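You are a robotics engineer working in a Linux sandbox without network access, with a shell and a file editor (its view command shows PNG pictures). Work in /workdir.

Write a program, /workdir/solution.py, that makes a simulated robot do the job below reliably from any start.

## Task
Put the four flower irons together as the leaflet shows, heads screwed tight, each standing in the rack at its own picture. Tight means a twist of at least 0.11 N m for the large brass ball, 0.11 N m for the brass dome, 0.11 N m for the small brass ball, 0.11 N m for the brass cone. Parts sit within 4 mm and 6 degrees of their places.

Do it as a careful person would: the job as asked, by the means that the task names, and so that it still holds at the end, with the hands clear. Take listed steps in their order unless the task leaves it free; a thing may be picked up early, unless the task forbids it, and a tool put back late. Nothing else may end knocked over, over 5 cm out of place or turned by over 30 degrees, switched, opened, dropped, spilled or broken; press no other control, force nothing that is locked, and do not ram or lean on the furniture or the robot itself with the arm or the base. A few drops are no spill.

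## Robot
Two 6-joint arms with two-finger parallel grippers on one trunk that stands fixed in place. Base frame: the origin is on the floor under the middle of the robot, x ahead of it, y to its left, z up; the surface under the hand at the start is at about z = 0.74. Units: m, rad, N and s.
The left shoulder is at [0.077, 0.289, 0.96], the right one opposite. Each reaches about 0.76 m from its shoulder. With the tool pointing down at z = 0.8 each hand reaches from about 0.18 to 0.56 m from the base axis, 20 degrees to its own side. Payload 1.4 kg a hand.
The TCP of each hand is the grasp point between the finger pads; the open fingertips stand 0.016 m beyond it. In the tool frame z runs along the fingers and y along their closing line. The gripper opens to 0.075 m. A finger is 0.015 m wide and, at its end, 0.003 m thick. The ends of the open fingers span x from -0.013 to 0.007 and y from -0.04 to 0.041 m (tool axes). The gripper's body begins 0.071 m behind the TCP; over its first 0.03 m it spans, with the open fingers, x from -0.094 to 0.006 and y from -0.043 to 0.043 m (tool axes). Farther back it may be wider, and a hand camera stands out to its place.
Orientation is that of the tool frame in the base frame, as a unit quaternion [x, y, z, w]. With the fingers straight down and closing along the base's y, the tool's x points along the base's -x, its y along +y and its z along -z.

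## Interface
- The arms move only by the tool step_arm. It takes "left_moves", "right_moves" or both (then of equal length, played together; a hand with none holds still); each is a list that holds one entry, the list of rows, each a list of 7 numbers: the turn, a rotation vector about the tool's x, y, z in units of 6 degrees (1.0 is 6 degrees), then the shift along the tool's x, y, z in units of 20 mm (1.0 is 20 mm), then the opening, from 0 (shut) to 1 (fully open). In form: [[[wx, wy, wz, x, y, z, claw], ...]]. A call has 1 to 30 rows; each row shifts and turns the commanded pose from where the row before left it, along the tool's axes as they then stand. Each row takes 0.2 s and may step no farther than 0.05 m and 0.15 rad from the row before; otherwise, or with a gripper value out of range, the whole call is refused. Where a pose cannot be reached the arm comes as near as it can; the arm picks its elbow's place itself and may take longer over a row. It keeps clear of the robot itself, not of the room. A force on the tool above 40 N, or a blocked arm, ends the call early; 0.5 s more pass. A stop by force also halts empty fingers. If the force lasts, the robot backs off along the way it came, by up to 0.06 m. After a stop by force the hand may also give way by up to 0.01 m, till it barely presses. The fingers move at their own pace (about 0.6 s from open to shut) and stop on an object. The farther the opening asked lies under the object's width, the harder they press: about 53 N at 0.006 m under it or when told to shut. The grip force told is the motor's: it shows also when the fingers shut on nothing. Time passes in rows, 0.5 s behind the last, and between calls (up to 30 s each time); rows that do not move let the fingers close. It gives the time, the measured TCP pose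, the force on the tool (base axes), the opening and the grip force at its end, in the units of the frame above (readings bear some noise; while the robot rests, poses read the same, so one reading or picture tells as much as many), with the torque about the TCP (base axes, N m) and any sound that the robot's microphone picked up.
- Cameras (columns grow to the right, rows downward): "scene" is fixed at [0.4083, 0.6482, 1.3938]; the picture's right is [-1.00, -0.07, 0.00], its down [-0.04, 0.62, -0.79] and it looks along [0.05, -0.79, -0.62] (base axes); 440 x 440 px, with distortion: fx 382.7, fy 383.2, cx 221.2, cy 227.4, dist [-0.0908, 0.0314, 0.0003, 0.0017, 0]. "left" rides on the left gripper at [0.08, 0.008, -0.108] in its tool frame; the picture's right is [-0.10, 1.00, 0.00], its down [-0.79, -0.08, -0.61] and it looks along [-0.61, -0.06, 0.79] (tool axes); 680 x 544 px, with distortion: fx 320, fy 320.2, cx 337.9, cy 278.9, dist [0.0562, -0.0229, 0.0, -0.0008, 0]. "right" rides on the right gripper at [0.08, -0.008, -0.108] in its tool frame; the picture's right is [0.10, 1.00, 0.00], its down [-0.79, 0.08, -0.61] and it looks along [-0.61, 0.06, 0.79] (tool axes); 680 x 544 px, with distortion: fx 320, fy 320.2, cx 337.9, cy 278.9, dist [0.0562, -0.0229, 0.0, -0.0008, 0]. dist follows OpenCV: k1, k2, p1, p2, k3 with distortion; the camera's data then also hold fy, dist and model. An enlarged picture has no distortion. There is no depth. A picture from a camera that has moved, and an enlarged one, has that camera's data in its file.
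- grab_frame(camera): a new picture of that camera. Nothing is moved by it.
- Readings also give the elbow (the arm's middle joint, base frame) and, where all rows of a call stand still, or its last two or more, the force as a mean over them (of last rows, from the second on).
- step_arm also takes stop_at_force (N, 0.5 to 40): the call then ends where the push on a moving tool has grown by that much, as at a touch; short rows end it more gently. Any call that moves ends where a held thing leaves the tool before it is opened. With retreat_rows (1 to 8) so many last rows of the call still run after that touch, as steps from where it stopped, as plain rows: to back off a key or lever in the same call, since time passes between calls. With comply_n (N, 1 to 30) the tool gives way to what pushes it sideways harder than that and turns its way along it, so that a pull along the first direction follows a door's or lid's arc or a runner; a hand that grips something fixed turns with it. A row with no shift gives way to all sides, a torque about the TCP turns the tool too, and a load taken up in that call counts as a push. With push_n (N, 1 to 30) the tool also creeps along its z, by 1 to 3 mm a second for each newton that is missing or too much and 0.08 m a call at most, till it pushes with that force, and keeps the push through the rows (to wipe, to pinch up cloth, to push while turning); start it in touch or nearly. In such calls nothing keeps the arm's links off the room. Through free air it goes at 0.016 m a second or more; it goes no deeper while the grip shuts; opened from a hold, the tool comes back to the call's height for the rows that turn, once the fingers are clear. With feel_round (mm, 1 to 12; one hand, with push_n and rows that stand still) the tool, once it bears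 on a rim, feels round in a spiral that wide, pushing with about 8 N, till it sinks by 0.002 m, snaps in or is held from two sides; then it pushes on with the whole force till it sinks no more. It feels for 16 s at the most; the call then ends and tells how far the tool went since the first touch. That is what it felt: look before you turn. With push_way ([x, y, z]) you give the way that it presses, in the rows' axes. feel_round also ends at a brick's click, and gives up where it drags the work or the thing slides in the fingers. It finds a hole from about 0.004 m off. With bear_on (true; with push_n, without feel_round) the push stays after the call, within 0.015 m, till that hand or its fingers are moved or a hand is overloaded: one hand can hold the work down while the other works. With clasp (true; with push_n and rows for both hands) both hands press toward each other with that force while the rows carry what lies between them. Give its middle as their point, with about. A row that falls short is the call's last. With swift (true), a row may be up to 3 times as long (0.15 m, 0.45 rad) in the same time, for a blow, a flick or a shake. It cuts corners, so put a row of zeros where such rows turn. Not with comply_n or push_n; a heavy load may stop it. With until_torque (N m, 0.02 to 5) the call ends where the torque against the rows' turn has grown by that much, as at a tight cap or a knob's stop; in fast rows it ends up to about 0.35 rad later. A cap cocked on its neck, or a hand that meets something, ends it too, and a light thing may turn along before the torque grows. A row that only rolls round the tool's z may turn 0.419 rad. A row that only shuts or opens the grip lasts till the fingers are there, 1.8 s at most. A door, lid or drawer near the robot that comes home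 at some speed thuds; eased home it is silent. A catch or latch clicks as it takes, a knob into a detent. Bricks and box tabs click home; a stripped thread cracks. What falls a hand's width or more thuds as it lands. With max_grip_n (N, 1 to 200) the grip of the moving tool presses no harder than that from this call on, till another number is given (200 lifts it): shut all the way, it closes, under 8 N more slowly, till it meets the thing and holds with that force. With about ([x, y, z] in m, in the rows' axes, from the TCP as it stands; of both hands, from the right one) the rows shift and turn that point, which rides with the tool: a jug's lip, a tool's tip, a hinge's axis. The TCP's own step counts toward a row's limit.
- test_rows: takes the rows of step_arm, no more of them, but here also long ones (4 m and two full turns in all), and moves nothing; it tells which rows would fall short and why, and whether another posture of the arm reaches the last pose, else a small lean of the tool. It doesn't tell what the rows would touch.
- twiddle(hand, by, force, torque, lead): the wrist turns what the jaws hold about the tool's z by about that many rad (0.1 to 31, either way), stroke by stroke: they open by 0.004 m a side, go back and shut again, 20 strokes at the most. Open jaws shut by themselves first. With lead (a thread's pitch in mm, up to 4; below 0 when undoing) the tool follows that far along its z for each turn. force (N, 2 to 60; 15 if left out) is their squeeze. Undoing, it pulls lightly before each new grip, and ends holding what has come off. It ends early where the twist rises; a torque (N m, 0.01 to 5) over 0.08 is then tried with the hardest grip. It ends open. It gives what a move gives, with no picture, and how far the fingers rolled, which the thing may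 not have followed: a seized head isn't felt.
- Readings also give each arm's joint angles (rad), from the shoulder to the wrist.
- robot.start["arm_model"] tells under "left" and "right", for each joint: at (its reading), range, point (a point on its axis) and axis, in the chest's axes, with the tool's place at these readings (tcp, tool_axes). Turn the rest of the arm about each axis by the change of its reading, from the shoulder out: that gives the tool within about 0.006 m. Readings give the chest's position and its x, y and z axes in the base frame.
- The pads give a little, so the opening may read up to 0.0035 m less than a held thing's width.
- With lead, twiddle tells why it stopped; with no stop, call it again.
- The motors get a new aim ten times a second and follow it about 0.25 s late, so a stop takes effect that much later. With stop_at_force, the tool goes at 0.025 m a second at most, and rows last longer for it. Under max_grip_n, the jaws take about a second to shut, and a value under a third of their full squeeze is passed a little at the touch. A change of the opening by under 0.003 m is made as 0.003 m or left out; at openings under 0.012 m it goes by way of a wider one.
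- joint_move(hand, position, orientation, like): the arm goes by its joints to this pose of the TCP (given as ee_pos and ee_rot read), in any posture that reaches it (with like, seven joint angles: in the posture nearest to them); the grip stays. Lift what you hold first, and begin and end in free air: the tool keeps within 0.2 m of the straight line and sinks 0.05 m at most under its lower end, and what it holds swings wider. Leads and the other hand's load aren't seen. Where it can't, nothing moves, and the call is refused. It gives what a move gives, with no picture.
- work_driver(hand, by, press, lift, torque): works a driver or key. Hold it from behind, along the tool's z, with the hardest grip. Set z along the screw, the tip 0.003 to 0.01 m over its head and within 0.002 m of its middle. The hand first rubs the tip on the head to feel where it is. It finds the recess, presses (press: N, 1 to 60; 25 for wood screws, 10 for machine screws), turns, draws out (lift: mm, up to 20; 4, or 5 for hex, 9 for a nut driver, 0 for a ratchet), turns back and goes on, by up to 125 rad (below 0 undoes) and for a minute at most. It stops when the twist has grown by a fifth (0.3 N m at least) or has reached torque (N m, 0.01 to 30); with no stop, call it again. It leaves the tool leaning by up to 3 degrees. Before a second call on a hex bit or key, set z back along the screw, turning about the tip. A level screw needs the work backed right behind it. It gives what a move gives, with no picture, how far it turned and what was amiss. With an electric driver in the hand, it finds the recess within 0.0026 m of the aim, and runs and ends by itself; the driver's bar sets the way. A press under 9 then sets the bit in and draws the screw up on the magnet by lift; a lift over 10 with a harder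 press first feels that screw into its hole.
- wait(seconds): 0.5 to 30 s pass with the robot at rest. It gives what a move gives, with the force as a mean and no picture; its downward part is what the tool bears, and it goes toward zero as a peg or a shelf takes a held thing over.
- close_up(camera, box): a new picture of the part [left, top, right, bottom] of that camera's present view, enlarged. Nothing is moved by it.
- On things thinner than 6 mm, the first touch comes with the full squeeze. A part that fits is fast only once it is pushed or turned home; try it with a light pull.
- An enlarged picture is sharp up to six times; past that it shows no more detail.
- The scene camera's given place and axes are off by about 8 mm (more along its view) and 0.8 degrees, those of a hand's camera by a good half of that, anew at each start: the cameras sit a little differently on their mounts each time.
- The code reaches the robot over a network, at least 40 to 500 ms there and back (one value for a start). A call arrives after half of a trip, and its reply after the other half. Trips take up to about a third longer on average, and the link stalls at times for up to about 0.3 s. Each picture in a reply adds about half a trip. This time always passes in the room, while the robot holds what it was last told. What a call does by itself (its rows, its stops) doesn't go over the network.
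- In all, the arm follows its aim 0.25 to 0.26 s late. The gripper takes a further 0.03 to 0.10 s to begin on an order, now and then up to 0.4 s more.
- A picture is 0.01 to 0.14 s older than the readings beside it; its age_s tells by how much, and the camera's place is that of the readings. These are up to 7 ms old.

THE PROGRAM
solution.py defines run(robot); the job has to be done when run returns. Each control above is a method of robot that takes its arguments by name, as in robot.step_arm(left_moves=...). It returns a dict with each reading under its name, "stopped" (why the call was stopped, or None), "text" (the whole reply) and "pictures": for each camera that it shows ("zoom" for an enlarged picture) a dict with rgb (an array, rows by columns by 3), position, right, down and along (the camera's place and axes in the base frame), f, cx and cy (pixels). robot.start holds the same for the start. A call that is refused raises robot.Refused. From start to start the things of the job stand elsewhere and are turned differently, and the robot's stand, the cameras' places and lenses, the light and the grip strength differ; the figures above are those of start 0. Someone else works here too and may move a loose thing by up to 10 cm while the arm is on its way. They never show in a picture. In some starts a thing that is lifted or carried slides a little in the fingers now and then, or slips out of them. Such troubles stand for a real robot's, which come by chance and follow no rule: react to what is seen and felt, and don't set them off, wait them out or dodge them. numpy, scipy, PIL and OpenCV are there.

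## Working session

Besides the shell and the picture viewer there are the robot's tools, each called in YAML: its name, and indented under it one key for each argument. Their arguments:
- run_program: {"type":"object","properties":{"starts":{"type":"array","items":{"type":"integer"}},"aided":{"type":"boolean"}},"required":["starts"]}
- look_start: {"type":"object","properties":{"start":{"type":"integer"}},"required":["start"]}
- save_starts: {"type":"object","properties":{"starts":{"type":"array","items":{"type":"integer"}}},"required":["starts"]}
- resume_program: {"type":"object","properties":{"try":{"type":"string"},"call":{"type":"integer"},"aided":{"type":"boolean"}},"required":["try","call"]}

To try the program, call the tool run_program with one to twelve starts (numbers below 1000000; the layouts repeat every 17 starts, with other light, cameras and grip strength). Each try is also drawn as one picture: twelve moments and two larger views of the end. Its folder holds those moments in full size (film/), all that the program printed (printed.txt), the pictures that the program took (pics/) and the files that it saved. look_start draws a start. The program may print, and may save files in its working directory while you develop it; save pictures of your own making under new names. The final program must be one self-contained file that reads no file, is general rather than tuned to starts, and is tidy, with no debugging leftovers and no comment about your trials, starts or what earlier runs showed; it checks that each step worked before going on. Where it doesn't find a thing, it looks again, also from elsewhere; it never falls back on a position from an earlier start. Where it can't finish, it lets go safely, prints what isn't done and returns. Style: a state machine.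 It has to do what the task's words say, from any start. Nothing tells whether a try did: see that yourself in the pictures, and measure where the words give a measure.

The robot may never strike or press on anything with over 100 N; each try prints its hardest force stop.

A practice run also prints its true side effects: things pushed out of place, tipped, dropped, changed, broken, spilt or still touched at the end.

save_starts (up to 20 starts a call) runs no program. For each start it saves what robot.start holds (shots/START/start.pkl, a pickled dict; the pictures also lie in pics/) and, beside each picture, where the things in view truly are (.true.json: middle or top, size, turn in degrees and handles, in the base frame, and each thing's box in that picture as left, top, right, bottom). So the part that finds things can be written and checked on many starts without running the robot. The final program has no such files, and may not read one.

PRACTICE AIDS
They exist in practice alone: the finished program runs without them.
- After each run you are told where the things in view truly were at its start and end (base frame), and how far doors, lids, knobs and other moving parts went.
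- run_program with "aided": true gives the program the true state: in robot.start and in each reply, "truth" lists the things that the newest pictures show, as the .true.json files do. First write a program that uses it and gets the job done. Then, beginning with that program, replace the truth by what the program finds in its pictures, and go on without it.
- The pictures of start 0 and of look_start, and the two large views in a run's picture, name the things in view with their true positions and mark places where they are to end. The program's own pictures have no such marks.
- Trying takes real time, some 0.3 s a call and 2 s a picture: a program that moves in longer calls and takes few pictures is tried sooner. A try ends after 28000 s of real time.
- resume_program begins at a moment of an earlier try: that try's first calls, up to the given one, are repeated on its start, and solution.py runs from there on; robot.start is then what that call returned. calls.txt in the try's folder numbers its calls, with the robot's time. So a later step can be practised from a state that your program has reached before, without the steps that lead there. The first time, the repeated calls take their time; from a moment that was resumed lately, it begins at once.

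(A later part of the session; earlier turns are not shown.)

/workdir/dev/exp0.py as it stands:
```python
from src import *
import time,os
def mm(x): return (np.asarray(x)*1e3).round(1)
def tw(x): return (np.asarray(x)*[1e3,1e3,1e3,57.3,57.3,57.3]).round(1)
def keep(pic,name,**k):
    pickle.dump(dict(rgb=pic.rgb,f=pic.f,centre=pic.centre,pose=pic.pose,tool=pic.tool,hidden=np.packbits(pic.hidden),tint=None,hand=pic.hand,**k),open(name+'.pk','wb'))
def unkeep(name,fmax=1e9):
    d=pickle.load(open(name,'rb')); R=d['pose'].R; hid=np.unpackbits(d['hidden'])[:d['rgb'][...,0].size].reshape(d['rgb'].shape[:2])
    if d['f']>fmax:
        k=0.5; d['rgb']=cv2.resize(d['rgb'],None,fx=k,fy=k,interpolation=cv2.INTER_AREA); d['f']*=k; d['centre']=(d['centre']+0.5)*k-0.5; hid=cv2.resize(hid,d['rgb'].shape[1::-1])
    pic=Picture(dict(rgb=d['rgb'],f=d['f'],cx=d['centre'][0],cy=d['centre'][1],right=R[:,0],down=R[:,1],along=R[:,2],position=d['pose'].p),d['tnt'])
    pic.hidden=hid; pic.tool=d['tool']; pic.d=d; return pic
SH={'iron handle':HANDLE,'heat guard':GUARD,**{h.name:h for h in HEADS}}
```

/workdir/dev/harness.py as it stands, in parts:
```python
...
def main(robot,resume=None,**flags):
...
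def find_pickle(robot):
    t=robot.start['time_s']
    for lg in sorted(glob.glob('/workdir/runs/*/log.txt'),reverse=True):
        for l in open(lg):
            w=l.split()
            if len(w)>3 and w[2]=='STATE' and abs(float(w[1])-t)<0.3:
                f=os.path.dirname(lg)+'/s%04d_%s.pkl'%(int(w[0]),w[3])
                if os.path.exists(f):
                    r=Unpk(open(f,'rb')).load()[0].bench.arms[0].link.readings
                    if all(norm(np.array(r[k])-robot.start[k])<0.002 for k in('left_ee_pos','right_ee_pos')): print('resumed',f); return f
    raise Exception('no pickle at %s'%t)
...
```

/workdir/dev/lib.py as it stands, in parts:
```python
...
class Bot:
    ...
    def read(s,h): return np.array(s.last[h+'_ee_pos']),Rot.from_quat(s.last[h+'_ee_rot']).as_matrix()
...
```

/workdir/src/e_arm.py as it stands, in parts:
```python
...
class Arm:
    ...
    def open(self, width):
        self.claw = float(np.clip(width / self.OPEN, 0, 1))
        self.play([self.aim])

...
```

```bash
cd /workdir && cat src/g*.py src/h*.py
```

```text
# ---------------------------------------------------------------- finding things

class Finder:
    """Finds the rack and the parts in the hand cameras' pictures."""

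    WANTED = {HANDLE: 4, GUARD: 4, **dict.fromkeys(HEADS, 1)}
    AREA = np.array([[0.2, -0.56], [0.78, 0.5]])
    SUPPORT = {"wood": 0.65, "grey": 0.74, "brass": 0.5}

    def __init__(self, bench):
        self.bench, self.guard_down = bench, False
        x, y = np.meshgrid(*(np.arange(low + 0.02, high, 0.04) for low, high in self.AREA.T))
        self.spots = np.c_[x.ravel(), y.ravel(), np.full(x.size, TABLE_Z)]

    def sight(self, arm, picture, shape, guess, doubt, thing=None, tries=1500):
        """Fit a shape whose pose is known to within a doubt, allowing for what may hide it."""
        middle = guess.at(shape.middle)
        if not thing or thing not in (arm.load.family() if arm.load else ()):
            doubt = doubt + self.bench.calibration.doubt(picture, middle)
        return fit(shape, guess, doubt, [picture], self.bench.screens(arm, picture.pose.p, middle, [thing]), tries)

    def see(self, arm, picture, thing, doubt, tries=1500):
        return self.sight(arm, picture, thing.shape, thing.pose, doubt, thing, tries)

    def believes(self, shape, found):
        return found.support > 0.8 * self.SUPPORT[shape.material] and found.seen > 0.15

    def view(self, arm, points, despite, slope):
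        """Take a camera to some near view of these points that looks down at about this slope."""

        def worth(cameras):
            way = points.mean(0) - cameras.p
            return (-6 * np.maximum(np.linalg.norm(way, axis=1), 0.25) - 2 * np.abs(unit(way)[:, 2] + slope)
                    + self.bench.random.uniform(0, 0.5, len(way)))

        self.bench.go_look(arm, worth, points, despite)

    def survey_view(self, arm, want, distance):
        """Look down on the most wanted part of the table, and lower the want of what is now seen."""

        def quality(cameras):
            way = self.spots - cameras.p[..., None, :]
            near = np.clip((distance - np.linalg.norm(way, axis=-1)) / 0.12 + 1, 0, 1)
            return arm.sees(cameras, self.spots) * near * np.clip((-unit(way)[..., 2] - 0.55) / 0.3, 0, 1)

        self.bench.go_look(arm, lambda cameras: quality(cameras) @ want / 5)
        want *= 1 - 0.8 * quality(arm.pose @ arm.lens)
        return arm.look()

    def free_arms(self):
        return [arm for arm in self.bench.arms if not arm.load]

    def busier_arm(self, want):
        """The free arm on whose side more is left to see; the other one gets out of the picture."""
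        arm = max(self.free_arms(), key=lambda one: np.sort(want[one.side * self.spots[:, 1] > 0])[-40:].sum()
                  * (1.6 if abs(one.pose.p[1]) < 0.33 else 1))
        self.bench.park(self.bench.other(arm))
        return arm

    def nearest_arm(self, point):
        arm = min(self.free_arms(), key=lambda one: norm(point - one.chain.base) - 0.1 * (abs(one.pose.p[1]) < 0.33))
        self.bench.park(self.bench.other(arm))
        return arm

    def rack_in(self, arm, picture):
        """The best fit of the rack to a picture's long patches of wood, if there is a good one."""
        wood = cv2.morphologyEx(np.uint8(picture.stuff("wood") > 0.5), cv2.MORPH_OPEN, disc(5)) * (picture.hidden == 0)
        count, labels = cv2.connectedComponents(wood)
        fits = []
        for label in range(1, count):
            patch = picture.on_level(np.argwhere(labels == label)[:, ::-1], TABLE_Z + Rack.TOP)
            corners = cv2.boxPoints(cv2.minAreaRect(np.float32(patch[:, :2])))
            side = max(np.diff(corners, axis=0), key=norm)
            if 0.18 < norm(side) < 0.42:
                pose = Pose(spin(2, heading(side)), np.r_[corners.mean(0), TABLE_Z])
                for doubt in (spread(15 * MM, 2.5 * DEG), spread(6 * MM, 1.5 * DEG)):
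                    found = fit(RACK, pose, doubt, [picture], tries=4000)
                    pose = found.pose
                fits.append(found)
        return max((found for found in fits if found.support > 0.6 and found.seen > 0.75),
                   key=lambda found: found.support, default=None)

    def take_rack(self, pose):
        """Go on with the rack at this pose, the same way round as before."""
        bench = self.bench
        if not bench.rack:
            bench.rack = Thing(RACK, pose)
            bench.things.append(bench.rack)
        bench.calibration.new_rack(pose @ Pose(spin(2, np.pi * (pose.R[:, 0] @ bench.rack.pose.R[:, 0] < 0))))
        bench.calibration.solve()
        bench.rack.put(None, bench.calibration.rack())

    def locate_rack(self):
        """Search the table for the rack."""
        want = np.exp(-0.5 * (((self.spots[:, :2] - [0.55, 0]) / [0.09, 0.25]) ** 2).sum(1))
        for _ in range(12):
            arm = self.busier_arm(want)
            found = self.rack_in(arm, self.survey_view(arm, want, 0.5))
            if found:
                return self.take_rack(found.pose)
        raise Trouble("the rack is not to be found")

    def check_rack(self):
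        """Look whether the rack stands where it did, and find it anew if not."""
        bench, rack = self.bench, self.bench.rack
        arm = self.nearest_arm(rack.middle)
        for _ in range(2):
            self.view(arm, rack.pose.at([[-0.11, 0, Rack.TOP], [0.11, 0, Rack.TOP]]), rack.family(), 0.75)
            found = self.see(arm, arm.look(), rack, spread([8 * MM, 8 * MM, 0], [0, 0, 2 * DEG]), 4000)
            if found.support > 0.68:
                if norm(found.pose.p[:2] - rack.pose.p[:2]) < 3 * MM and norm(found.pose.minus(rack.pose)[5]) < DEG:
                    return
                self.take_rack(found.pose)
                break
        else:
            self.locate_rack()
        self.calibrate(arm, 3)

    def calibrate(self, arm, views=9):
        """Look at the rack from many postures. Tells how far the long face at its -y seemed the pictured one."""
        bench, earlier, votes = self.bench, [], []
        rack, calibration = bench.rack, bench.calibration

        def worth(cameras):
            way = rack.middle - cameras.p
            q = arm.errors.solve(cameras @ arm.lens.inv())[0]
            new = np.min([np.linalg.norm(q - before, axis=1) for before in earlier or [q]], axis=0)
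            near = np.minimum(0.42 - np.linalg.norm(way, axis=1), 0) + np.minimum(-0.4 - unit(way)[:, 2], 0)
            return np.minimum(new, 1.3) + 20 * near + bench.random.uniform(0, 0.2, len(q))

        for _ in range(2 * views):
            bench.go_look(arm, worth, rack.pose.at([[-0.11, 0, Rack.TOP], [0.11, 0, Rack.TOP]]), rack.family())
            picture = arm.look()
            loose = spread(10 * MM, 1.5 * DEG) * (len(earlier) < 3)
            found = self.sight(arm, picture, RACK, rack.pose, loose, rack, 4000)
            if found.support > 0.68 and found.seen > 0.5:
                calibration.add(picture, found)
                rack.put(None, calibration.rack())
                earlier.append(arm.q)
                votes.append(self.pictured_side(picture, found.pose))
            if len(earlier) == views:
                return sum(votes)
        raise Trouble(f"the {arm.name} camera sees too little of the rack")

    @staticmethod
    def pictured_side(picture, rack):
        """Above 0 if the rack's -y face shows the white strip or its +y face bare wood, below 0 if the reverse."""
        side = np.sign(rack.local(picture.pose.p)[1])
        face = rack.at(np.c_[np.linspace(-0.12, 0.12, 60), np.full(60, side * Rack.HALF[1]), np.full(60, 0.026)])
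        face = face[picture.shows(face) & (unit(picture.pose.p - face) @ rack.R[:, 1] * side > 0.3)]
        return side * (sample(picture.stuff("wood"), picture.project(face)) - 0.5).sum()

    def missing(self):
        return [shape for shape, count in self.WANTED.items() if len(self.bench.all_of(shape)) < count]

    def open_pixels(self, picture, despite=None):
        """Where the middle of a part that is not yet known may lie in a picture."""
        rows, cols = np.indices(picture.hidden.shape)
        places = picture.on_level(np.dstack([cols, rows]), TABLE_Z + 0.015)
        mask = np.all((places[..., :2] > self.AREA[0] - 0.03) & (places[..., :2] < self.AREA[1]), -1)
        mask = np.uint8(mask & (np.linalg.norm(places - picture.pose.p, axis=2) < 0.55) & (picture.hidden == 0))
        for thing in self.bench.things:
            skin = thing.pose.at(thing.shape.skin)
            if thing is not despite and picture.shows(skin).any() and picture.pose.local(skin)[:, 2].min() > 0.02:
                cv2.fillConvexPoly(mask, cv2.convexHull(np.int32(picture.project(skin))), 0)
        return mask

    def candidates(self, picture, shapes, mask, count):
        """Likely (score, shape, pose) of these kinds of part in each way that they rest, the best first."""
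        if mask.sum() < 25:
            return []
        return sorted(((score, shape, pose) for shape in shapes
                       for tilt in shape.rests[:1 if shape is GUARD and not self.guard_down else None]
                       for score, pose in shape.silhouettes.scan(picture, tilt, mask, count)),
                      key=lambda candidate: -candidate[0])

    def on_table(self, arm, picture, shape, guess, slack, thing=None):
        """Fit a part that rests on the table or on a board, from a guess that may be off by this slack."""
        middle, tilt = guess.at(shape.middle), angle_between(guess.axis, UP)
        ray, level = unit(middle - picture.pose.p), spin(2, heading(guess.axis))
        lean = 8 * DEG if shape in HEADS else 1.5 * DEG
        doubt = spread([slack, slack, 0.5 * MM], [lean, lean, 8 * DEG * np.sin(tilt)], level)
        doubt[:3, :3] += np.outer(ray, ray) * (5 * MM) ** 2
        return self.sight(arm, picture, shape, guess, doubt, thing, 2500)

    @staticmethod
    def grounded(shape, pose, picture):
        """A pose moved along the sight line toward resting on the table or a board; None if it is far from both."""
        height = pose.p[2] + shape.lowest(angle_between(pose.axis, UP)) - TABLE_Z
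        if not -0.008 < height < 0.018:
            return None
        way = pose.at(shape.middle) - picture.pose.p
        if shape is HANDLE:
            level = 0.006 * (height > 0.003)
        else:
            mask = np.ones(picture.hidden.shape, np.uint8)
            cv2.fillConvexPoly(mask, cv2.convexHull(np.int32(picture.project(pose.at(shape.skin)))), 0)
            out = cv2.distanceTransform(mask, cv2.DIST_L2, 3) * norm(way) / picture.f
            wood = picture.stuff("wood")[(out > 2 * MM) & (out < 7 * MM) & (picture.hidden == 0)]
            level = Table.BOARD * (wood.sum() / (1 + len(wood)) + 40 * height > 0.56)
        return along(pose.p + 0.6 * (level - height) * unit(way) / min(unit(way)[2], -0.5), pose.axis)

    def identify(self, arm, shapes, place, thing=None):
        """Take a close look at a place; gives the kind of part that best fits there, its pose and support."""
        length = max(shape.length for shape in shapes)
        picture = arm.zoom(place[None], 0.6 * length + 0.012)
        mask = np.zeros(picture.hidden.shape, np.uint8)
        cv2.circle(mask, np.int32(picture.project(place)), int(0.016 * picture.f / norm(place - picture.pose.p)), 1, -1)
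        mask &= self.open_pixels(picture, thing) & (picture.stuff(shapes[0].material) > 0.3)
        guesses = self.candidates(picture, shapes, mask, 1 if len(shapes) > 1 else 2)
        if thing:
            guesses.insert(0, (guesses[0][0] if guesses else 1, thing.shape, thing.pose))
        best, merit = (None, None, 0), 0
        for score, shape, guess in guesses[:6]:
            if score > max(0.7 * guesses[0][0], 0.3):
                found = self.on_table(arm, picture, shape, guess, 2 * MM, thing)
                pose = self.grounded(shape, found.pose, picture)
                if pose and found.seen > (0.5 if thing else 0.7) and found.merit > merit:
                    best, merit = (shape, pose, found.support), found.merit
        return best

    def note(self, thing, pose):
        thing.put(None, pose)
        self.bench.table.prove([thing, self.bench.rack])
        if pose.p[2] + thing.shape.lowest(angle_between(pose.axis, UP)) < TABLE_Z + 0.0035:
            self.bench.table.bare |= self.bench.table.under([thing], 0.005)

    def harvest(self, arm, picture, strictness):
        """Enter the missing parts that a picture shows, each borne out by a close look."""
        bench = self.bench
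        for kinds in ([HANDLE], HEADS, [GUARD]):
            shapes, tried = [shape for shape in kinds if shape in self.missing()], []
            if not shapes:
                continue
            coloured = picture.bare() == 0 if GUARD in kinds else picture.stuff(kinds[0].material) > 0.3
            for score, shape, pose in self.candidates(picture, shapes, self.open_pixels(picture) & coloured, 6):
                place = pose.at(shape.middle)
                near = [*tried, *(thing.middle for thing in bench.things)]
                if score < 0.45 or len(tried) > 6 or not set(kinds) & set(self.missing()):
                    break
                if min(norm(place - other) for other in near) < 0.014:
                    continue
                tried.append(place)
                shape, pose, support = self.identify(arm, kinds, place)
                if shape in self.missing() and support > strictness * self.SUPPORT[shape.material]:
                    bench.things.append(Thing(shape, pose))
                    self.note(bench.things[-1], pose)

    def survey(self, around=None):
        """Search till no part is missing: near a place first or, with none given, all over the table."""
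        want = np.where((self.spots[:, 0] < 0.72) & (np.abs(self.spots[:, 1] + 0.04) < 0.44), 1.0, 0.2)
        if around is not None:
            want = 0.05 * want + 5 * np.exp(-0.5 * (np.linalg.norm((self.spots - around)[:, :2], axis=1) / 0.09) ** 2)
        for view in range(26):
            if not self.missing() and (around is not None or want.mean() < 0.2):
                break
            want *= 1 / min(want.max(), 1)
            arm = self.busier_arm(want)
            picture = self.survey_view(arm, want, 0.36)
            self.bench.table.learn(picture)
            self.guard_down |= view > 11
            self.harvest(arm, picture, 1 if view < 16 else 0.85)
        for arm in self.bench.arms:
            self.bench.park(arm)

    def find_again(self, arm, thing):
        """Take a close look at a thing that is about to be taken; gives its pose, or None if it is not there."""
        if thing.bearer:
            found = self.see(arm, arm.zoom(thing.ends, 0.02), thing, spread([2 * MM, 2 * MM, MM], 0.5 * DEG))
            return found.pose if self.believes(thing.shape, found) else None
        shape, pose, support = self.identify(arm, [thing.shape], thing.middle, thing)
        return pose if shape and support > 0.85 * self.SUPPORT[shape.material] else None

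    def in_hand(self, arm, picture=None):
        """Find how the load now lies in the fingers."""
        thing = arm.load
        picture = picture or arm.zoom(thing.ends, thing.shape.radius + 0.012)
        lever, fits = thing.middle - arm.pose.at([0, 0, 0.008]), []
        for scale in (1, 3):
            doubt = spread(MM * np.array([2 * scale, 0.7, 2 * scale]), DEG * np.array([2, 4 * scale, 2]), arm.pose.R)
            fits.append(self.see(arm, picture, thing, levered(doubt, lever), 1500 * scale))
            if fits[0].support > 0.85:
                break
        found = max(fits, key=lambda one: one.support - 0.03 * fits.index(one))
        if not found.support:
            raise Trouble(f"the {thing.shape.name} is not seen in the fingers")
        thing.put(arm, found.pose)
        return found

    def measure(self, thing, seat):
        """Where a part's foot lies from its seat's mouth, how surely, and the turn that would stand it upright."""
        offsets, tilts, both_seen = [], [], False
        mouth = seat.bearer.pose.at(seat.mouth)
        points = np.r_[thing.ends, [mouth - UP * (0.02 if seat.bearer is self.bench.rack else 0.07)]]
        for arm in sorted(self.bench.arms, key=lambda one: one is not thing.bearer):
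            picture = arm.zoom(points, 0.018)
            part = (self.in_hand(arm, picture) if arm is thing.bearer
                    else self.see(arm, picture, thing, spread(2 * MM, 1.5 * DEG)))
            if not part.support:
                continue
            base = self.see(arm, picture, seat.bearer, spread([2 * MM, 2 * MM, MM], 0.5 * DEG))
            both_seen |= base.seen > 0.1
            doubt = (levered(part.covariance, -part.pose.R @ thing.shape.middle)
                     + levered(base.covariance, base.pose.R @ (seat.mouth - seat.bearer.shape.middle)))[:3, :3]
            way = unit(mouth - picture.pose.p)
            offsets.append((part.pose.p - base.pose.at(seat.mouth), doubt + np.outer(way, way) * (2 * MM) ** 2))
            tilts.append((rotvec(turning(part.pose.axis, UP))[:2], part.covariance[3:5, 3:5] + np.eye(2) * DEG ** 2 / 4))
        if not both_seen:
            raise Trouble(f"the cameras do not see the {thing.shape.name} at its seat")
        return *fuse(offsets), np.r_[fuse(tilts)[0], 0]

    def check_seat(self, seat, shape):
        """Look whether a part is in a seat, if it should or might be, and note what is seen."""
        bench, thing = self.bench, seat.occupant
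        if not thing and shape not in self.missing():
            return False
        pose = thing.pose if thing else seat.pose
        points = pose.at(np.outer([0.4, 0.7], UP * shape.length))
        for attempt in range(3):
            arm = self.nearest_arm(points[0])
            if attempt or not bench.in_view(arm, points, seat.bearer.family()):
                self.view(arm, points, seat.bearer.family(), 0.4)
            picture = arm.zoom(pose.at([[0, 0, 0], [0, 0, shape.length]]), 0.02)
            if self.believes(shape, self.sight(arm, picture, shape, pose, spread(2 * MM, DEG), thing)):
                if not thing:
                    bench.things.append(Thing(shape, pose))
                    bench.things[-1].put(seat.bearer, pose)
                return True
        if thing:
            bench.forget(thing)
        return False


# ---------------------------------------------------------------- planning grips

class Seat:
    """Where a part belongs: a point of a thing, its depth under the mouth, and from how far aside that catches."""

    def __init__(self, bearer, point, depth, catch):
        self.bearer, self.point, self.depth, self.catch = bearer, np.array(point, float), depth, catch
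        self.mouth = self.point + UP * depth

    @staticmethod
    def in_rack(rack, hole):
        return Seat(rack, [Rack.HOLES_X[hole], 0, Rack.FLOOR], Rack.TOP - Rack.FLOOR, 3 * MM)

    @staticmethod
    def on_shaft(handle, shape):
        height = Handle.SHOULDER if shape is GUARD else Handle.THREAD_START
        return Seat(handle, UP * height, HANDLE.length - height, 2.1 * MM)

    @property
    def pose(self):
        return self.bearer.pose @ Pose(p=self.point)

    @property
    def occupant(self):
        return next((thing for thing in self.bearer.riders if norm(thing.offset.p - self.point) < 0.01), None)


class Move:
    """A tool pose at which an arm takes a thing or, with a place for it, lets go of it."""

    def __init__(self, cost, arm, thing, tool, place=None):
        self.cost, self.arm, self.thing, self.tool, self.place = cost, arm, thing, tool, place


def backed(tool, far=0.035):
    """Where the hand comes from to take a part, and goes when it has let go."""
    return tool.shifted(far * unit(0.4 * UP - tool.axis))


class Planner:
    """Chooses arms and grips that bring a kind of part to a seat, with stops on the table if need be."""

    HOVER, STOP, DIRECT = 0.022, 6, 10

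    def __init__(self, bench, shape, grips, seat, leeway):
        self.bench, self.shape, self.grips, self.seat, self.leeway = bench, shape, grips, seat, leeway

    def spaces(self, without):
        return [Space(self.bench, arm, [*without, *self.bench.arms]) for arm in self.bench.arms]

    def rate(self, space, tools, depth=0.0):
        """The cost of each tool pose (ways by turns), from which the hand must lift the part or back away."""
        cost = np.full(tools.p.shape[:-1], np.inf)
        way, turn = np.nonzero(np.abs(tools.R[..., 2, 1]) < 0.35)
        tools, shut, wide = tools[way, turn], self.grips.width, self.grips.opening
        poses = stack([tools, tools, backed(tools), tools.shifted(UP * (depth + self.HOVER))])
        q, room = space.arm.errors.solve(poses)
        keep, gap = np.flatnonzero(room.min(0) > 0.05), np.ones(len(way))
        for readings, width in zip(q, (wide, shut, wide, shut)):
            gap[keep] = np.minimum(gap[keep], space.clearance(readings[keep], width, far=0.015))
            keep = keep[gap[keep] > -self.leeway]
        cost[way[keep], turn[keep]] = (0.12 / room.min(0)[keep] + 2.5 * np.exp(-gap[keep] / (4 * MM))
                                       + q[0, keep, 4:] ** 2 @ [0.8, 0.15] + 3 * np.abs(tools.R[keep, 2, 1]))
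        return cost

    def stops(self, without):
        """Poses on bare parts of the table in which the part could be left for a new grip."""
        table, others = self.bench.table, [thing for thing in self.bench.things if thing not in without]
        free = (self.bench.heights() == 0) & ~table.under(others, 0.01)
        room, inside = (cv2.distanceTransform(np.uint8(mask), cv2.DIST_L2, 3) * Table.CELL
                        for mask in (free, table.proven))
        merit = (room > 0.025) * (inside > 0.02) * (np.minimum(room, 0.06) + 0.03 - 0.03 * table.cells[..., 0])
        for _ in range(8):
            place = table.cells[np.unravel_index(merit.argmax(), merit.shape)]
            if merit.max() <= 0:
                return
            merit[np.linalg.norm(table.cells - place, axis=2) < 0.08] = 0
            for tilt in self.shape.rests[:3]:
                for bearing in np.arange(0, 360, 45 if tilt else 360) * DEG:
                    pose = self.shape.resting(place, tilt, bearing)
                    if room[table.index(pose.at(self.shape.skin))].min() > 0.007:
                        yield pose

    def places(self, spaces, stops):
        """For the seat and these stops: the costs by arm and way to grip, and the cost from there to the seat."""
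        costs = np.array([[self.rate(space, pose @ self.grips.tools, depth).min(1) for space in spaces]
                          for pose, depth in [(self.seat.pose, self.seat.depth), *((stop, 0) for stop in stops)]])
        steps = np.array([(costs + cost + self.grips.cost).min((1, 2)) for cost in costs]) + self.STOP
        return costs, dijkstra(steps, indices=0)

    def take(self, thing, near, direct):
        spaces, tools = self.spaces([thing]), thing.pose @ self.grips.tools
        here = np.array([self.rate(space, tools, self.seat.depth if thing.bearer else 0) for space in spaces])
        if near:
            turn = np.arccos(np.clip((np.einsum("wtij,ij->wt", tools.R, near.pose.R) - 1) / 2, -1, 1))
            here += np.minimum(6 * turn + 60 * np.linalg.norm(backed(tools).p - near.pose.p, axis=2), 3)
            here[1 - self.bench.arms.index(near)] += 3
        costs, onward = self.places(spaces, [] if direct or np.isinf(here).all() else self.stops(thing.family()))
        total = here + ((costs + onward[:, None, None]).min(0) + self.grips.cost)[..., None]
        side, way, turn = np.unravel_index(total.argmin(), total.shape)
        return Move(total.min(), self.bench.arms[side], thing, tools[way, turn])

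    def taking(self, things, near=None):
        """The best way to take one of these things toward the seat; a hand that is near is preferred as it stands."""
        moves = [self.take(thing, near, True) for thing in things]
        if min(move.cost for move in moves) > self.DIRECT + 2 * bool(near):
            moves += [self.take(thing, near, False) for thing in things if not thing.bearer]
        return min(moves, key=lambda move: move.cost)

    def leaving(self, arm, to_seat):
        """The best place and tool pose for what an arm holds, as it lies in the fingers; no place means the seat."""
        thing = arm.load
        spaces = self.spaces(thing.family())
        space, turns = spaces[self.bench.arms.index(arm)], np.arange(0, 360, 5) * DEG
        held = Pose(spin(2, turns[None]), np.zeros((1, len(turns), 3))) @ thing.offset.inv()
        cost = self.rate(space, self.seat.pose @ held, self.seat.depth)[0]
        move = Move(cost.min() if to_seat else np.inf, arm, thing, (self.seat.pose @ held)[0, cost.argmin()])
        if move.cost > self.DIRECT + self.STOP:
            stops = list(self.stops(thing.family()))
            for pose, rest in zip(stops, np.minimum(self.places(spaces, stops)[1][1:], 100)):
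                cost = self.rate(space, pose @ held)[0] + rest
                if cost.min() < move.cost:
                    move = Move(cost.min(), arm, thing, (pose @ held)[0, cost.argmin()], pose)
        return move
```

```bash
cd /workdir && cat src/f*.py; tail -5 runs/027_start3/log.txt; grep STATE runs/027_start3/log.txt | tail -12
```

```text
# ---------------------------------------------------------------- the room that the arms have

class Thing:
    """A thing of the job: what bears it (the table, another thing or an arm) and how it lies there."""

    def __init__(self, shape, pose):
        self.shape, self.bearer, self.offset, self.riders = shape, None, pose, []
        self.tight = False

    @property
    def pose(self):
        return self.bearer.pose @ self.offset if self.bearer else self.offset

    @property
    def ends(self):
        return self.pose.at([[0, 0, 0], [0, 0, self.shape.length]])

    @property
    def middle(self):
        return self.pose.at(self.shape.middle)

    @property
    def head(self):
        return next((thing for thing in self.riders if thing.shape in HEADS), None)

    def put(self, bearer, pose):
        if self.bearer:
            self.bearer.riders.remove(self)
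        if bearer:
            bearer.riders.append(self)
        self.bearer, self.offset = bearer, bearer.pose.inv() @ pose if bearer else pose

    def family(self):
        return [self] + [thing for rider in self.riders for thing in rider.family()]


class Balls:
    """An arm as balls, for what it hides and what it is in the way of."""

    TURN = np.arange(40) * np.pi * (3 - 5 ** 0.5)
    SPHERE = np.c_[np.sqrt(1 - np.linspace(-1, 1, 40) ** 2)[:, None] * np.c_[np.cos(TURN), np.sin(TURN)],
                   np.linspace(-1, 1, 40)]

    def __init__(self, arm):
        self.centres, self.radii = arm.bulk(arm.q, arm.width)

    @property
    def skin(self):
        return (self.centres[:, None] + self.radii[:, None, None] * self.SPHERE).reshape(-1, 3)

    def covers(self, points, eye):
        way, offset = unit(points - eye), self.centres - eye
        depth = way @ offset.T
        before = (depth > 0) & (depth < np.linalg.norm(points - eye, axis=1)[:, None])
        return (before & ((offset ** 2).sum(1) - depth ** 2 < (self.radii + 2.5 * MM) ** 2)).any(1)


class Table:
    """Where the table has been seen bare. The rest counts as boards or, behind the rack, as the leaning leaflet."""

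    CELL, BOARD, PEGS, SLOPE, TALLEST = 0.005, 0.008, 0.017, 1.5, 0.3

    def __init__(self):
        x, y = np.meshgrid(np.arange(0.15, 1.0, self.CELL), np.arange(-0.8, 0.8, self.CELL), indexing="ij")
        self.cells = np.dstack([x, y, TABLE_Z + 0 * x])
        self.bare, self.proven = np.zeros(x.shape, bool), np.zeros(x.shape, np.uint8)

    def index(self, points):
        place = np.rint((points[..., :2] - self.cells[0, 0, :2]) / self.CELL).astype(int)
        return tuple(np.moveaxis(np.clip(place, 0, np.array(self.bare.shape) - 1), -1, 0))

    def learn(self, picture):
        way = self.cells - picture.pose.p
        steep = (np.linalg.norm(way, axis=2) < 0.6) & (unit(way)[..., 2] < -0.55)
        self.bare |= steep & picture.shows(self.cells) & (sample(picture.bare(), picture.project(self.cells)) > 0.9)

    def under(self, things, margin):
        mask = np.zeros(self.bare.shape, np.uint8)
        for thing in things:
            mask[self.index(thing.pose.at(thing.shape.skin))] = 1
        return cv2.dilate(mask, disc(1 + 2 * round(margin / self.CELL))) > 0

    def prove(self, things):
        """The floor can look like the table; what lies between things that stand on the table is table."""
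        cv2.fillConvexPoly(self.proven, cv2.convexHull(cv2.findNonZero(self.proven | self.under(things, 0))), 1)

    def heights(self, rack, things):
        taken = cv2.morphologyEx(np.uint8(~self.bare), cv2.MORPH_OPEN, disc(4))
        behind = self.cells[..., 0] > 0.6
        if rack:
            behind = rack.pose.local(self.cells)[..., 1] * np.sign(rack.pose.R[0, 1]) > 0.06
        tall = cv2.morphologyEx(taken * (behind & ~self.under(things, 0.02)), cv2.MORPH_CLOSE, disc(27))
        tall = cv2.morphologyEx(tall, cv2.MORPH_OPEN, disc(13)) > self.proven
        rows = np.arange(len(tall))[:, None]
        run = (rows - np.maximum.accumulate(np.where(tall, -1, rows))) * self.CELL
        boards = taken * np.where(self.under(things, 0.025), self.BOARD, self.PEGS)
        return np.maximum(boards, np.minimum(self.SLOPE * run, self.TALLEST))


class Space:
    """What an arm has to keep clear of: the table and what lies on it, the other arm and the robot's trunk."""

    FAR, TRUNK, SHOULDER = 0.05, np.array([0.18, 0.43, 0.89]), (0.08, 1.05)

    def __init__(self, bench, arm, without=()):
        self.arm, self.table, self.heights = arm, bench.table, bench.heights()
        clutter = (bench.table.cells + UP * self.heights[..., None])[self.heights > 0]
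        carried = arm.load.family() if arm.load else []
        skins = [thing.pose.at(thing.shape.skin) for thing in bench.things if thing not in [*without, *carried]]
        if bench.other(arm) not in without:
            skins.append(Balls(bench.other(arm)).skin)
        self.tree = cKDTree(np.concatenate([clutter, *skins]), 64, compact_nodes=False, balanced_tree=False)
        self.bases = np.array([one.chain.base for one in bench.arms])
        self.cargo = np.concatenate([np.zeros((0, 3))] + [
            arm.pose.local(thing.pose.at(thing.shape.surface(8 * MM))) for thing in carried])

    def gaps(self, centres, radii, far):
        """The least gap of each row of balls."""
        gaps = (centres[..., 2] - TABLE_Z - self.heights[self.table.index(centres)] - radii).min(1, initial=far)
        nearest = self.tree.query(centres[gaps > -0.01], distance_upper_bound=far + np.max(radii, initial=0))[0]
        gaps[gaps > -0.01] = np.minimum(gaps[gaps > -0.01], (nearest - radii[gaps > -0.01]).min(1, initial=far))
        return gaps

    def trunk_gaps(self, points):
        box = np.c_[points[..., 0].ravel(), np.abs(points[..., 1]).ravel(), points[..., 2].ravel()] - self.TRUNK
        gaps = (np.linalg.norm(np.maximum(box, 0), axis=1) + np.minimum(box.max(1), 0)).reshape(points.shape[:-1])
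        for base in self.bases:
            out = np.linalg.norm(points[..., :2] - base[:2], axis=-1) - self.SHOULDER[0]
            gaps = np.minimum(gaps, np.maximum(out, points[..., 2] - self.SHOULDER[1]))
        return gaps

    def clearance(self, q, width, loaded=False, far=FAR):
        """The least gap at each of these readings, less an allowance that grows away from the fingertips."""
        centres, radii = self.arm.bulk(q, width)
        tools, hand = self.arm.errors.pose(q), slice(0, -Arm.LINK_BALLS)
        radii = radii + np.clip(0.05 * (np.linalg.norm(centres - tools.p[:, None], axis=-1) - 0.025), 0, 0.008)
        gaps = np.minimum(self.gaps(centres, radii, far), (self.trunk_gaps(centres[:, hand]) - radii[:, hand]).min(1))
        if loaded:
            gaps = np.minimum(gaps, self.gaps(tools.each(self.cargo), np.full((len(q), len(self.cargo)), MM), far))
        return gaps


class Route:
    """Finds a clear way for an arm, in straight lines of its joints; a load stays low, and a stack upright."""

    MARGIN = 0.018
    REACH = np.array([0.4, 0.4, 0.35, 0.25, 0.15, 0.1])

    def __init__(self, space, goal, postures):
        self.space, self.arm = space, space.arm
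        ends = np.array([self.arm.q, goal])
        self.tools, self.end_gaps = self.arm.errors.pose(ends), self.gaps(ends)
        q, room = self.arm.errors.solve(stack([*self.detours(), *postures]))
        q = q[room > 0.06]
        self.nodes = np.r_[ends, q[self.fits(q)]]

    def gaps(self, q):
        return self.space.clearance(q, self.arm.width, loaded=True)

    def detours(self):
        start, goal = self.tools[0], self.tools[1]
        for tool in (start, goal):
            inward = unit(flat(self.arm.chain.base - tool.p))
            for way in (UP, -tool.axis, inward, unit(UP + inward), unit(inward - 0.5 * UP), unit(UP - tool.axis)):
                yield from (tool.shifted(way * far) for far in (0.04, 0.09, 0.15))
        for share in (0.25, 0.5, 0.75):
            for shift in (0 * UP, 0.04 * UP, 0.1 * UP, -0.08 * EX, 0.05 * UP - 0.08 * EX):
                yield start.towards(goal, share).shifted(shift)

    def fits(self, q):
        tools = self.arm.errors.pose(q)
        away = np.linalg.norm(tools.p[:, None] - self.tools.p, axis=2)
        good = self.gaps(q) > np.minimum((self.end_gaps - 2 * MM + 0.12 * away).min(1), self.MARGIN)
        load = self.arm.load
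        if load and load.riders:
            upright = min(np.cos(20 * DEG), (self.tools.R @ load.offset.axis)[:, 2].min() - 0.03)
            good &= (tools.R @ load.offset.axis)[:, 2] > upright
        return good

    def corners(self):
        """The readings to pass through, or None if there is no way."""
        lengths = np.linalg.norm((self.nodes[:, None] - self.nodes) * self.REACH, axis=2)
        costs = lengths + 0.03
        if self.arm.load:
            excess = np.maximum(self.arm.errors.pose(self.nodes).p[:, 2] - self.tools.p[:, 2].mean(), 0)
            costs += 2 * (excess[:, None] + excess)
        clear = set()
        for _ in range(400):
            before, way = dijkstra(costs, indices=0, return_predecessors=True)[1], [1]
            if before[1] < 0:
                return None
            while way[0]:
                way.insert(0, before[way[0]])
            for a, b in zip(way, way[1:]):
                steps = 3 + int(lengths[a, b] / 0.01)
                if (a, b) not in clear and not self.fits(np.linspace(self.nodes[a], self.nodes[b], steps)[1:-1]).all():
                    costs[a, b] = costs[b, a] = np.inf
                    break
                clear.add((a, b))
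            else:
                return self.nodes[way[1:]]
        return None


class Bench:
    """The arms and all that is known of the table; moves an arm about clear of it all."""

    def __init__(self, robot):
        link = Link(robot)
        self.arms = [Arm(link, name) for name in HANDS]
        self.calibration = Calibration({arm.name: arm.errors for arm in self.arms})
        self.table, self.rack, self.things = Table(), None, []
        self.random = np.random.default_rng(1)

    def other(self, arm):
        return self.arms[1 - self.arms.index(arm)]

    def all_of(self, shape):
        return [thing for thing in self.things if thing.shape is shape]

    def heights(self):
        return self.table.heights(self.rack, [thing for thing in self.things if not thing.bearer])

    def forget(self, thing):
        self.things = [other for other in self.things if other not in thing.family()]
        thing.put(None, thing.pose)

    def postures(self, arm, count):
        """Random tool poses over the table that face more or less away from the shoulder."""
        p = self.random.uniform([0.2, -0.46, 0.8], [0.68, 0.46, 1.15], (count, 3))
        azimuth = np.arctan2(*(p - arm.chain.base).T[1::-1]) + self.random.normal(0, 0.6, count)
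        return Pose(hand_axes(azimuth, self.random.uniform(-35 * DEG, 85 * DEG, count),
                              self.random.normal(0, 0.6, count)), p)

    def travel(self, arm, tool):
        """Take the tool to a pose in free air."""
        corners = Route(Space(self, arm), arm.readings_for([arm.pose, tool])[1], self.postures(arm, 150)).corners()
        if corners is None:
            raise Trouble(f"the {arm.name} hand finds no clear way")
        arm.sweep(corners)

    def park(self, arm):
        home = Pose(hand_axes(10 * DEG * arm.side, 0), [0.29, 0.36 * arm.side, 0.99])
        if norm(arm.pose.p - home.p) > 0.03 and not arm.load:
            self.travel(arm, home)

    def go_look(self, arm, worth, points=(), despite=()):
        """Take a camera to the best view, by worth(cameras), that shows these points unhidden."""
        tools = self.postures(arm, 60000 if len(points) else 5000)
        for point in points:
            tools = tools[arm.sees(tools @ arm.lens, point[None])[:, 0]]
        q, room = arm.errors.solve(tools)
        tools, q = tools[room > 0.12], q[room > 0.12]
        merit = worth(tools @ arm.lens) - 0.2 * np.linalg.norm((q - arm.q) * Route.REACH, axis=1)
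        order, space = np.argsort(-merit)[:400], Space(self, arm)
        order = order[space.clearance(q[order], arm.width) > 0.04]
        for index in order:
            if len(points) and self.hidden(arm, (tools[index] @ arm.lens).p, points, despite):
                continue
            corners = Route(space, q[index], self.postures(arm, 100)).corners()
            if corners is not None:
                return arm.sweep(corners)
        raise Trouble(f"the {arm.name} camera finds no view")

    def hidden(self, arm, eye, points, despite):
        return any(shape.covers(pose.local(points), pose.local(eye)).any()
                   for shape, pose in self.screens(arm, eye, points.mean(0), despite))

    def in_view(self, arm, points, despite):
        camera = arm.pose @ arm.lens
        return (arm.sees(camera, points).all() and norm(points[0] - camera.p) < 0.36
                and not self.hidden(arm, camera.p, points, despite))

    def screens(self, arm, eye, point, despite):
        """The shapes, with their poses, that may hide things near a point from an arm's camera."""
        way = unit(point - eye)
        near = [thing for thing in self.things if thing not in despite
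                and norm(np.cross(thing.middle - eye, way)) < 0.08 + max(thing.shape.radius, thing.shape.middle[2])]
        return [(thing.shape, thing.pose) for thing in near] + [(Balls(self.other(arm)), Pose())]
 497  912.4    sweep l 2 to [320.6  73.6 988.8] miss [ 0.2 -1.7 -1.2  0.1 -0.5  0.1]
 498  912.4 TROUBLE the large brass ball is not seen on its iron [('screw', 144), ('run', 228), ('look', 167)]
 498  912.4 STATE recover | screwing the large brass ball tight | real 814
 498  912.4 stopped
 498  912.4 END real 814
 407  748.3 STATE pick | setting the large brass ball on | real 637
 418  767.4 STATE place | setting the large brass ball on | real 647
 441  805.5 STATE choose | setting the large brass ball on | real 685
 443  818.0 STATE pick | screwing the large brass ball tight | real 691
 453  839.2 STATE screw | screwing the large brass ball tight | real 710
 461  855.5 STATE recover | screwing the large brass ball tight | real 733
 464  861.6 STATE inspect | screwing the large brass ball tight | real 740
 473  872.6 STATE screw | screwing the large brass ball tight | real 761
 480  886.5 STATE recover | screwing the large brass ball tight | real 780
 483  892.1 STATE inspect | screwing the large brass ball tight | real 785
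 491  894.9 STATE screw | screwing the large brass ball tight | real 799
 498  912.4 STATE recover | screwing the large brass ball tight | real 814
```

```bash
cd /workdir && python3 - <<'E'
import re
s=open('dev/harness.py').read()
s=s.replace("abs(float(w[1])-t)<0.3","-0.3<t-float(w[1])<6").replace("robot.start[k])<0.002 for k in('left_ee_pos','right_ee_pos'))","robot.start[k])<0.004 for k in('left_ee_pos','right_ee_pos') if k in robot.start)")
s=s.replace("""    t=robot.start['time_s']
    for lg in""","""    t=robot.start['time_s']
    if ST.get('pickle'): return ST['pickle']
    for lg in""")
open('dev/harness.py','w').write(s)
E
cat > solution.py <<'E'
import sys; sys.path.insert(0,'/workdir/dev')
from harness import *
def run(robot):
    N=[0]
    def stop(s,n):
        N[0]+=n=='recover'
        return N[0]>=1 or n=='choose'
    main(robot,stop=stop,pickle='/workdir/runs/027_start3/s0453_screw.pkl')
E
cat src/a*.py | sed -n 1,235p
```

```text
"""Puts four flower irons together and stands each in the rack at its picture.

The hand cameras are calibrated on the rack and the table is searched for the parts. Handles go into the
rack and guards onto their shafts. Each head is set on its shaft, then one hand lifts the iron out and the
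other screws the head tight, and the iron goes back. Job, at the end of the file, is the state machine.
"""

from collections import Counter
from enum import Enum, auto
from functools import cached_property

import cv2
import numpy as np
from scipy.sparse.csgraph import dijkstra
from scipy.spatial import cKDTree
from scipy.spatial.transform import Rotation

MM = 0.001
DEG = np.pi / 180
EX, EY, UP = np.eye(3)
TABLE_Z = 0.74
HANDS = ("left", "right")


class Trouble(Exception):
    """A step did not go as it should."""


# ---------------------------------------------------------------- geometry

def unit(v):
    v = np.asarray(v, float)
    return v / np.maximum(np.linalg.norm(v, axis=-1, keepdims=True), 1e-12)


def norm(v):
    return float(np.linalg.norm(v))


def flat(v):
    return np.array([v[0], v[1], 0.0])


def heading(v):
    return float(np.arctan2(v[1], v[0]))


def wrap(angle):
    return (angle + np.pi) % (2 * np.pi) - np.pi


def angle_between(a, b):
    return float(np.arccos(np.clip(unit(a) @ unit(b), -1, 1)))


def rot(vector):
    return cv2.Rodrigues(np.asarray(vector, float))[0]


def rotvec(matrix):
    return Rotation.from_matrix(matrix).as_rotvec()


def turning(a, b):
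    """The smallest rotation that takes direction a to direction b."""
    axis = np.cross(unit(a), unit(b))
    if norm(axis) < 1e-9:
        axis = np.cross(a, EX if abs(a[0]) < 0.9 else EY)
    return rot(unit(axis) * angle_between(a, b))


class Pose:
    """A rigid placement, or an array of them: axes R (as columns) and origin p."""

    def __init__(self, R=None, p=(0, 0, 0)):
        self.R = np.eye(3) if R is None else np.asarray(R, float)
        self.p = np.asarray(p, float)

    def __matmul__(self, other):
        return Pose(self.R @ other.R, (self.R @ other.p[..., None])[..., 0] + self.p)

    def __getitem__(self, pick):
        return Pose(self.R[pick], self.p[pick])

    @property
    def axis(self):
        return self.R[..., 2]

    def inv(self):
        back = np.swapaxes(self.R, -1, -2)
        return Pose(back, -(back @ self.p[..., None])[..., 0])

    def at(self, points):
        return np.asarray(points, float) @ self.R.T + self.p

    def each(self, points):
        """The same points, placed by each pose of an array."""
        return points @ np.swapaxes(self.R, -1, -2) + self.p[..., None, :]

    def local(self, points):
        return (np.asarray(points, float) - self.p) @ self.R

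    def shifted(self, shift):
        return Pose(self.R, self.p + shift)

    def turned(self, R, about):
        return Pose(R, about - R @ about) @ self

    def nudged(self, twist):
        """Moved by a twist: a shift, then a rotation vector about the origin."""
        return Pose(rot(twist[3:]) @ self.R, self.p + twist[:3])

    def minus(self, other):
        return np.r_[self.p - other.p, rotvec(self.R @ other.R.T)]

    def towards(self, other, share):
        return self.nudged(other.minus(self) * share)


def stack(poses):
    return Pose([pose.R for pose in poses], [pose.p for pose in poses])


def spin(axis, angle):
    """Rotations about the x, y or z axis (0, 1, 2) by an array of angles."""
    i, j = (axis + 1) % 3, (axis + 2) % 3
    R = np.zeros(np.shape(angle) + (3, 3))
    R[..., axis, axis] = 1
    R[..., i, i] = R[..., j, j] = np.cos(angle)
    R[..., j, i], R[..., i, j] = np.sin(angle), -np.sin(angle)
    return R


def along(point, axis):
    """The pose of a round part with its foot at point and its z along axis."""
    return Pose(spin(2, heading(axis)) @ spin(1, angle_between(UP, axis)), point)


def hand_axes(azimuth, pitch, roll=0.0):
    """Tool axes: pointing down, pitched outward, turned to azimuth, rolled."""
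    return spin(2, azimuth) @ spin(1, np.pi - pitch) @ spin(2, roll)


def spread(shift, turn, axes=np.eye(3)):
    """A pose's covariance from its standard errors along and about the given axes."""
    both = np.kron(np.eye(2), axes)
    return both @ np.diag(np.r_[np.broadcast_to(shift, 3), np.broadcast_to(turn, 3)] ** 2) @ both.T


def levered(covariance, lever):
    """A pose's covariance at a point this far from where it was given."""
    carry = np.block([[np.eye(3), np.cross(lever, np.eye(3))], [np.zeros((3, 3)), np.eye(3)]])
    return carry @ covariance @ carry.T


def fuse(estimates):
    """The best estimate, and its covariance, from pairs of a value and its covariance."""
    covariance = np.linalg.inv(sum(np.linalg.inv(doubt) for _, doubt in estimates))
    return covariance @ sum(np.linalg.solve(doubt, value) for value, doubt in estimates), covariance


# ---------------------------------------------------------------- kinematics

class Chain:
    """One arm's kinematics in closed form, with both arms' joint angles in the same sense."""

    def __init__(self, model, chest):
        point = np.array(model["point"]) + chest
        self.sign = np.array([model["axis"][0][2], 1, 1, 1, model["axis"][0][2], model["axis"][0][2]])
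        self.zero = np.array([0, 0, 0, 0, np.pi / 2, 0])
        self.low, self.high = np.sort([self.angles(ends) for ends in np.array(model["range"]).T], axis=0)
        self.base = np.r_[point[0, :2], point[1, 2]]
        self.lead = norm(point[1] - self.base)
        self.upper, self.fore = norm(point[3] - point[1]), norm(point[4] - point[3])
        q = self.angles(model["at"])
        self.bend = np.arccos((point[4, 2] - point[3, 2]) / self.fore) - q[1] - q[2]
        hand = spin(2, q[0]) @ spin(1, q[1] + q[2] + q[3]) @ UP
        self.neck = (point[5] - point[4]) @ hand
        self.tip = np.array(model["tool_axes"]) @ (model["tcp"] + chest - point[4] - self.neck * hand)

    def angles(self, reading):
        return self.sign * (np.asarray(reading, float)[[0, 1, 3, 4, 5, 6]] - self.zero)

    def frames(self, q):
        """The tool's pose, and a point on each joint's axis and that axis."""
        q = np.moveaxis(np.asarray(q, float), -1, 0)
        plane = spin(2, q[0])
        out, side, up = plane[..., 0], plane[..., 1], plane[..., 2]

        def link(length, angle):
            return length * (out * np.sin(angle)[..., None] + up * np.cos(angle)[..., None])

        shoulder = self.base + self.lead * out
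        elbow = shoulder + link(self.upper, q[1])
        wrist = elbow + link(self.fore, q[1] + q[2] + self.bend)
        centre = wrist + link(self.neck, q[1] + q[2] + q[3])
        pitched = plane @ spin(1, q[1] + q[2] + q[3])
        R = pitched @ spin(0, q[4]) @ spin(2, q[5])
        points = np.stack([self.base + 0 * out, shoulder, elbow, wrist, centre, centre], -2)
        axes = np.stack([up, side, side, side, pitched[..., 0], R[..., 2]], -2)
        return Pose(R, centre + R @ self.tip), points, axes

    def pose(self, q):
        return self.frames(q)[0]

    def solve(self, pose):
        """Joint angles for tool poses, and the room left to the nearest limit (rad; under 0: none)."""
        centre = pose.p - pose.R @ self.tip - self.base
        azimuth = np.arctan2(centre[..., 1], centre[..., 0])
        R = spin(2, -azimuth) @ pose.R
        pitch = np.arctan2(R[..., 0, 2], R[..., 2, 2]) % (2 * np.pi)
        yaw = -np.arcsin(np.clip(R[..., 1, 2], -1, 1))
        roll = np.arctan2(R[..., 1, 0], R[..., 1, 1])
        out = np.hypot(centre[..., 0], centre[..., 1]) - self.lead - self.neck * np.sin(pitch)
        up = centre[..., 2] - self.neck * np.cos(pitch)
        reach = np.hypot(out, up)
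        cosine = (reach ** 2 - self.upper ** 2 - self.fore ** 2) / (2 * self.upper * self.fore)
        knee = np.arccos(np.clip(cosine, -1, 1))
        lift = np.arctan2(out, up) - np.arctan2(self.fore * np.sin(knee), self.upper + self.fore * np.cos(knee))
        q = np.stack([azimuth, lift, knee - self.bend, wrap(pitch - lift - knee + self.bend), yaw, roll], -1)
        room = np.minimum(q - self.low, self.high - q).min(-1)
        return q, np.minimum(room, 12 * (self.upper + self.fore - 0.004 - reach))

    def twists(self, q, about):
        """How a point that rides on the tool shifts and turns with each joint."""
        _, points, axes = self.frames(q)
        return np.r_[np.cross(axes, about - points).T, axes.T]

    def loads(self, q):
        """Rough moments of the arm's own weight about its joints (N m)."""
        tool, points, axes = self.frames(q)
        middles = (points[..., 1:3, :] + points[..., 2:4, :]) / 2
        lumps = np.concatenate([middles, points[..., 4:, :], (tool @ Pose(p=[-0.035, 0, -0.09])).p[..., None, :]], -2)
        borne = np.triu(np.ones((6, 5)), -1) * [11.8, 8.8, 3.9, 3.4, 5.9]
        return (np.cross(UP, borne @ lumps - borne.sum(1)[:, None] * points) * axes).sum(-1)
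```

resume_program:
  try: "027_start3"
  call: 453
  aided: true

```text
start 3: the program ran to its end; ended at 862 s after 12 calls; force stops 0; side effects: iron handle3 is still touched; picture: runs/029_start3/film.png
truly, at the start (base frame, m): iron rack middle [0.563, -0.016, 0.764], turned -86.0 degrees; iron handle middle [0.377, 0.276, 0.757], turned -76.0 degrees; heat guard middle [0.411, 0.02, 0.757], turned -171.0 degrees; iron handle middle [0.39, 0.223, 0.757], turned -76.0 degrees; heat guard middle [0.267, 0.128, 0.757], turned -63.0 degrees; iron handle middle [0.403, 0.173, 0.757], turned -76.0 degrees; heat guard middle [0.308, -0.354, 0.757], turned -25.0 degrees; iron handle middle [0.416, 0.119, 0.757], turned -76.0 degrees; heat guard middle [0.548, -0.217, 0.757], turned 147.0 degrees; large brass ball middle [0.471, -0.07, 0.754], turned 70.0 degrees; brass dome middle [0.318, -0.283, 0.755], turned -65.0 degrees; small brass ball middle [0.282, -0.177, 0.749], turned -158.0 degrees; brass cone middle [0.294, -0.04, 0.749], turned 43.0 degrees; handle rest middle [0.376, 0.193, 0.745], turned -76.0 degrees; peg board middle [0.418, -0.16, 0.748], turned -90.0 degrees; stem sleeve middle [0.314, 0.4, 0.759], turned -90.0 degrees
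truly, at the end (base frame, m): iron rack middle [0.563, -0.016, 0.764], turned -86.0 degrees; iron handle middle [0.569, -0.121, 0.822], turned -127.0 degrees; heat guard middle [0.348, 0.073, 0.903], turned -141.0 degrees; iron handle middle [0.565, -0.051, 0.822], turned -122.0 degrees; heat guard middle [0.566, -0.051, 0.869], turned -122.0 degrees; iron handle middle [0.56, 0.019, 0.822], turned -119.0 degrees; iron handle middle [0.356, 0.067, 0.857], turned -148.0 degrees; heat guard middle [0.56, 0.019, 0.869], turned -171.0 degrees; large brass ball middle [0.342, 0.078, 0.945], turned 130.0 degrees; small brass ball middle [0.282, -0.177, 0.749], turned -158.0 degrees; brass cone middle [0.294, -0.04, 0.749], turned 43.0 degrees; handle rest middle [0.376, 0.194, 0.745], turned -76.0 degrees; peg board middle [0.418, -0.16, 0.748], turned -90.0 degrees; stem sleeve middle [0.314, 0.4, 0.759], turned -90.0 degrees; flower heart middle [0.314, 0.45, 0.756], turned -90.0 degrees; leaf sprig middle [0.393, 0.455, 0.746], turned -90.0 degrees
screwing the large brass ball tight: the left hand fell short
```

```bash
cd /workdir && cut -c1-260 runs/029_start3/log.txt; ls runs/029_start3
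```

```text
 453    0.0 STATE screw | screwing the large brass ball tight | real 0
 453    0.0  > hold_up
 454  843.7    sweep r 2 to [344.6  59.4 851.2] miss [-2.5  0.7  1.3  0.3 -0.3 -0.1]
 455  845.4    shut r 200 got 55.1 F [ 1.5  0.8 -2.7] T [-0.01  0.03 -0.02] w 21.4
 456  845.4      crept r [ 0.3  0.9 -0.6 -0.  -0.1  0.1]
 456  845.4     fit#341 r handle sup 0.97 seen 0.42 [ 0.4  2.   0.3 -2.2  1.8 -0.6]
 456  845.4    in hand foot [56.6  0.5 29.8] slant 68.9 side -0.3
 458  851.3    sweep l 2 to [327.2  83.4 987.6] miss [ 0.8 -3.   0.3  0.  -0.7 -0.2]
 459  851.3      crept l [-0.  -0.9  0.8 -0.1 -0.1  0. ]
 459  851.3    look#342 moved [ 3.  -0.1 -0. ] true ([0.342, 0.078, 0.945], 11, 130.0) ([0.356, 0.067, 0.857], 11, -148.0) dist 89.8
 461  855.6      crept l [0.1 2.1 0.  0.2 0.  0. ]
 461  855.6    look#343 moved [-0.1 -0.1  0.6] true ([0.342, 0.078, 0.945], 11, 130.0) ([0.356, 0.067, 0.857], 11, -148.0) dist 89.8
 462  858.3  > lean
 463  858.3      crept l [-0.1  0.7  0.3  0.1 -0.1 -0.1]
 463  858.3    look#344 moved [-0.6 -0.3 -0.5] true ([0.342, 0.078, 0.945], 11, 130.0) ([0.356, 0.067, 0.857], 11, -148.0) dist 89.8
 464  860.2   # step_arm ['left hand out of reach, approached as far as the arm can: row 1 (row 1: the arm would meet the other arm; short by 0.003 m and 0.017 rad)']
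 465  861.3 TROUBLE the left hand fell short [('screw', 144), ('run', 234), ('lean', 188), ('pinch', 179), ('settle', 158), ('nudge', 150), ('play', 102)]
 465  861.3 STATE recover | screwing the large brass ball tight | real 31
 465  861.3 stopped
 465  861.3 END real 31
calls.txt
f0341.jpg
f0342.jpg
f0343.jpg
f0344.jpg
film
film.png
fits.pkl
log.txt
pics
printed.txt
s0453_screw.pkl
s0465_recover.pkl
solution.py
```

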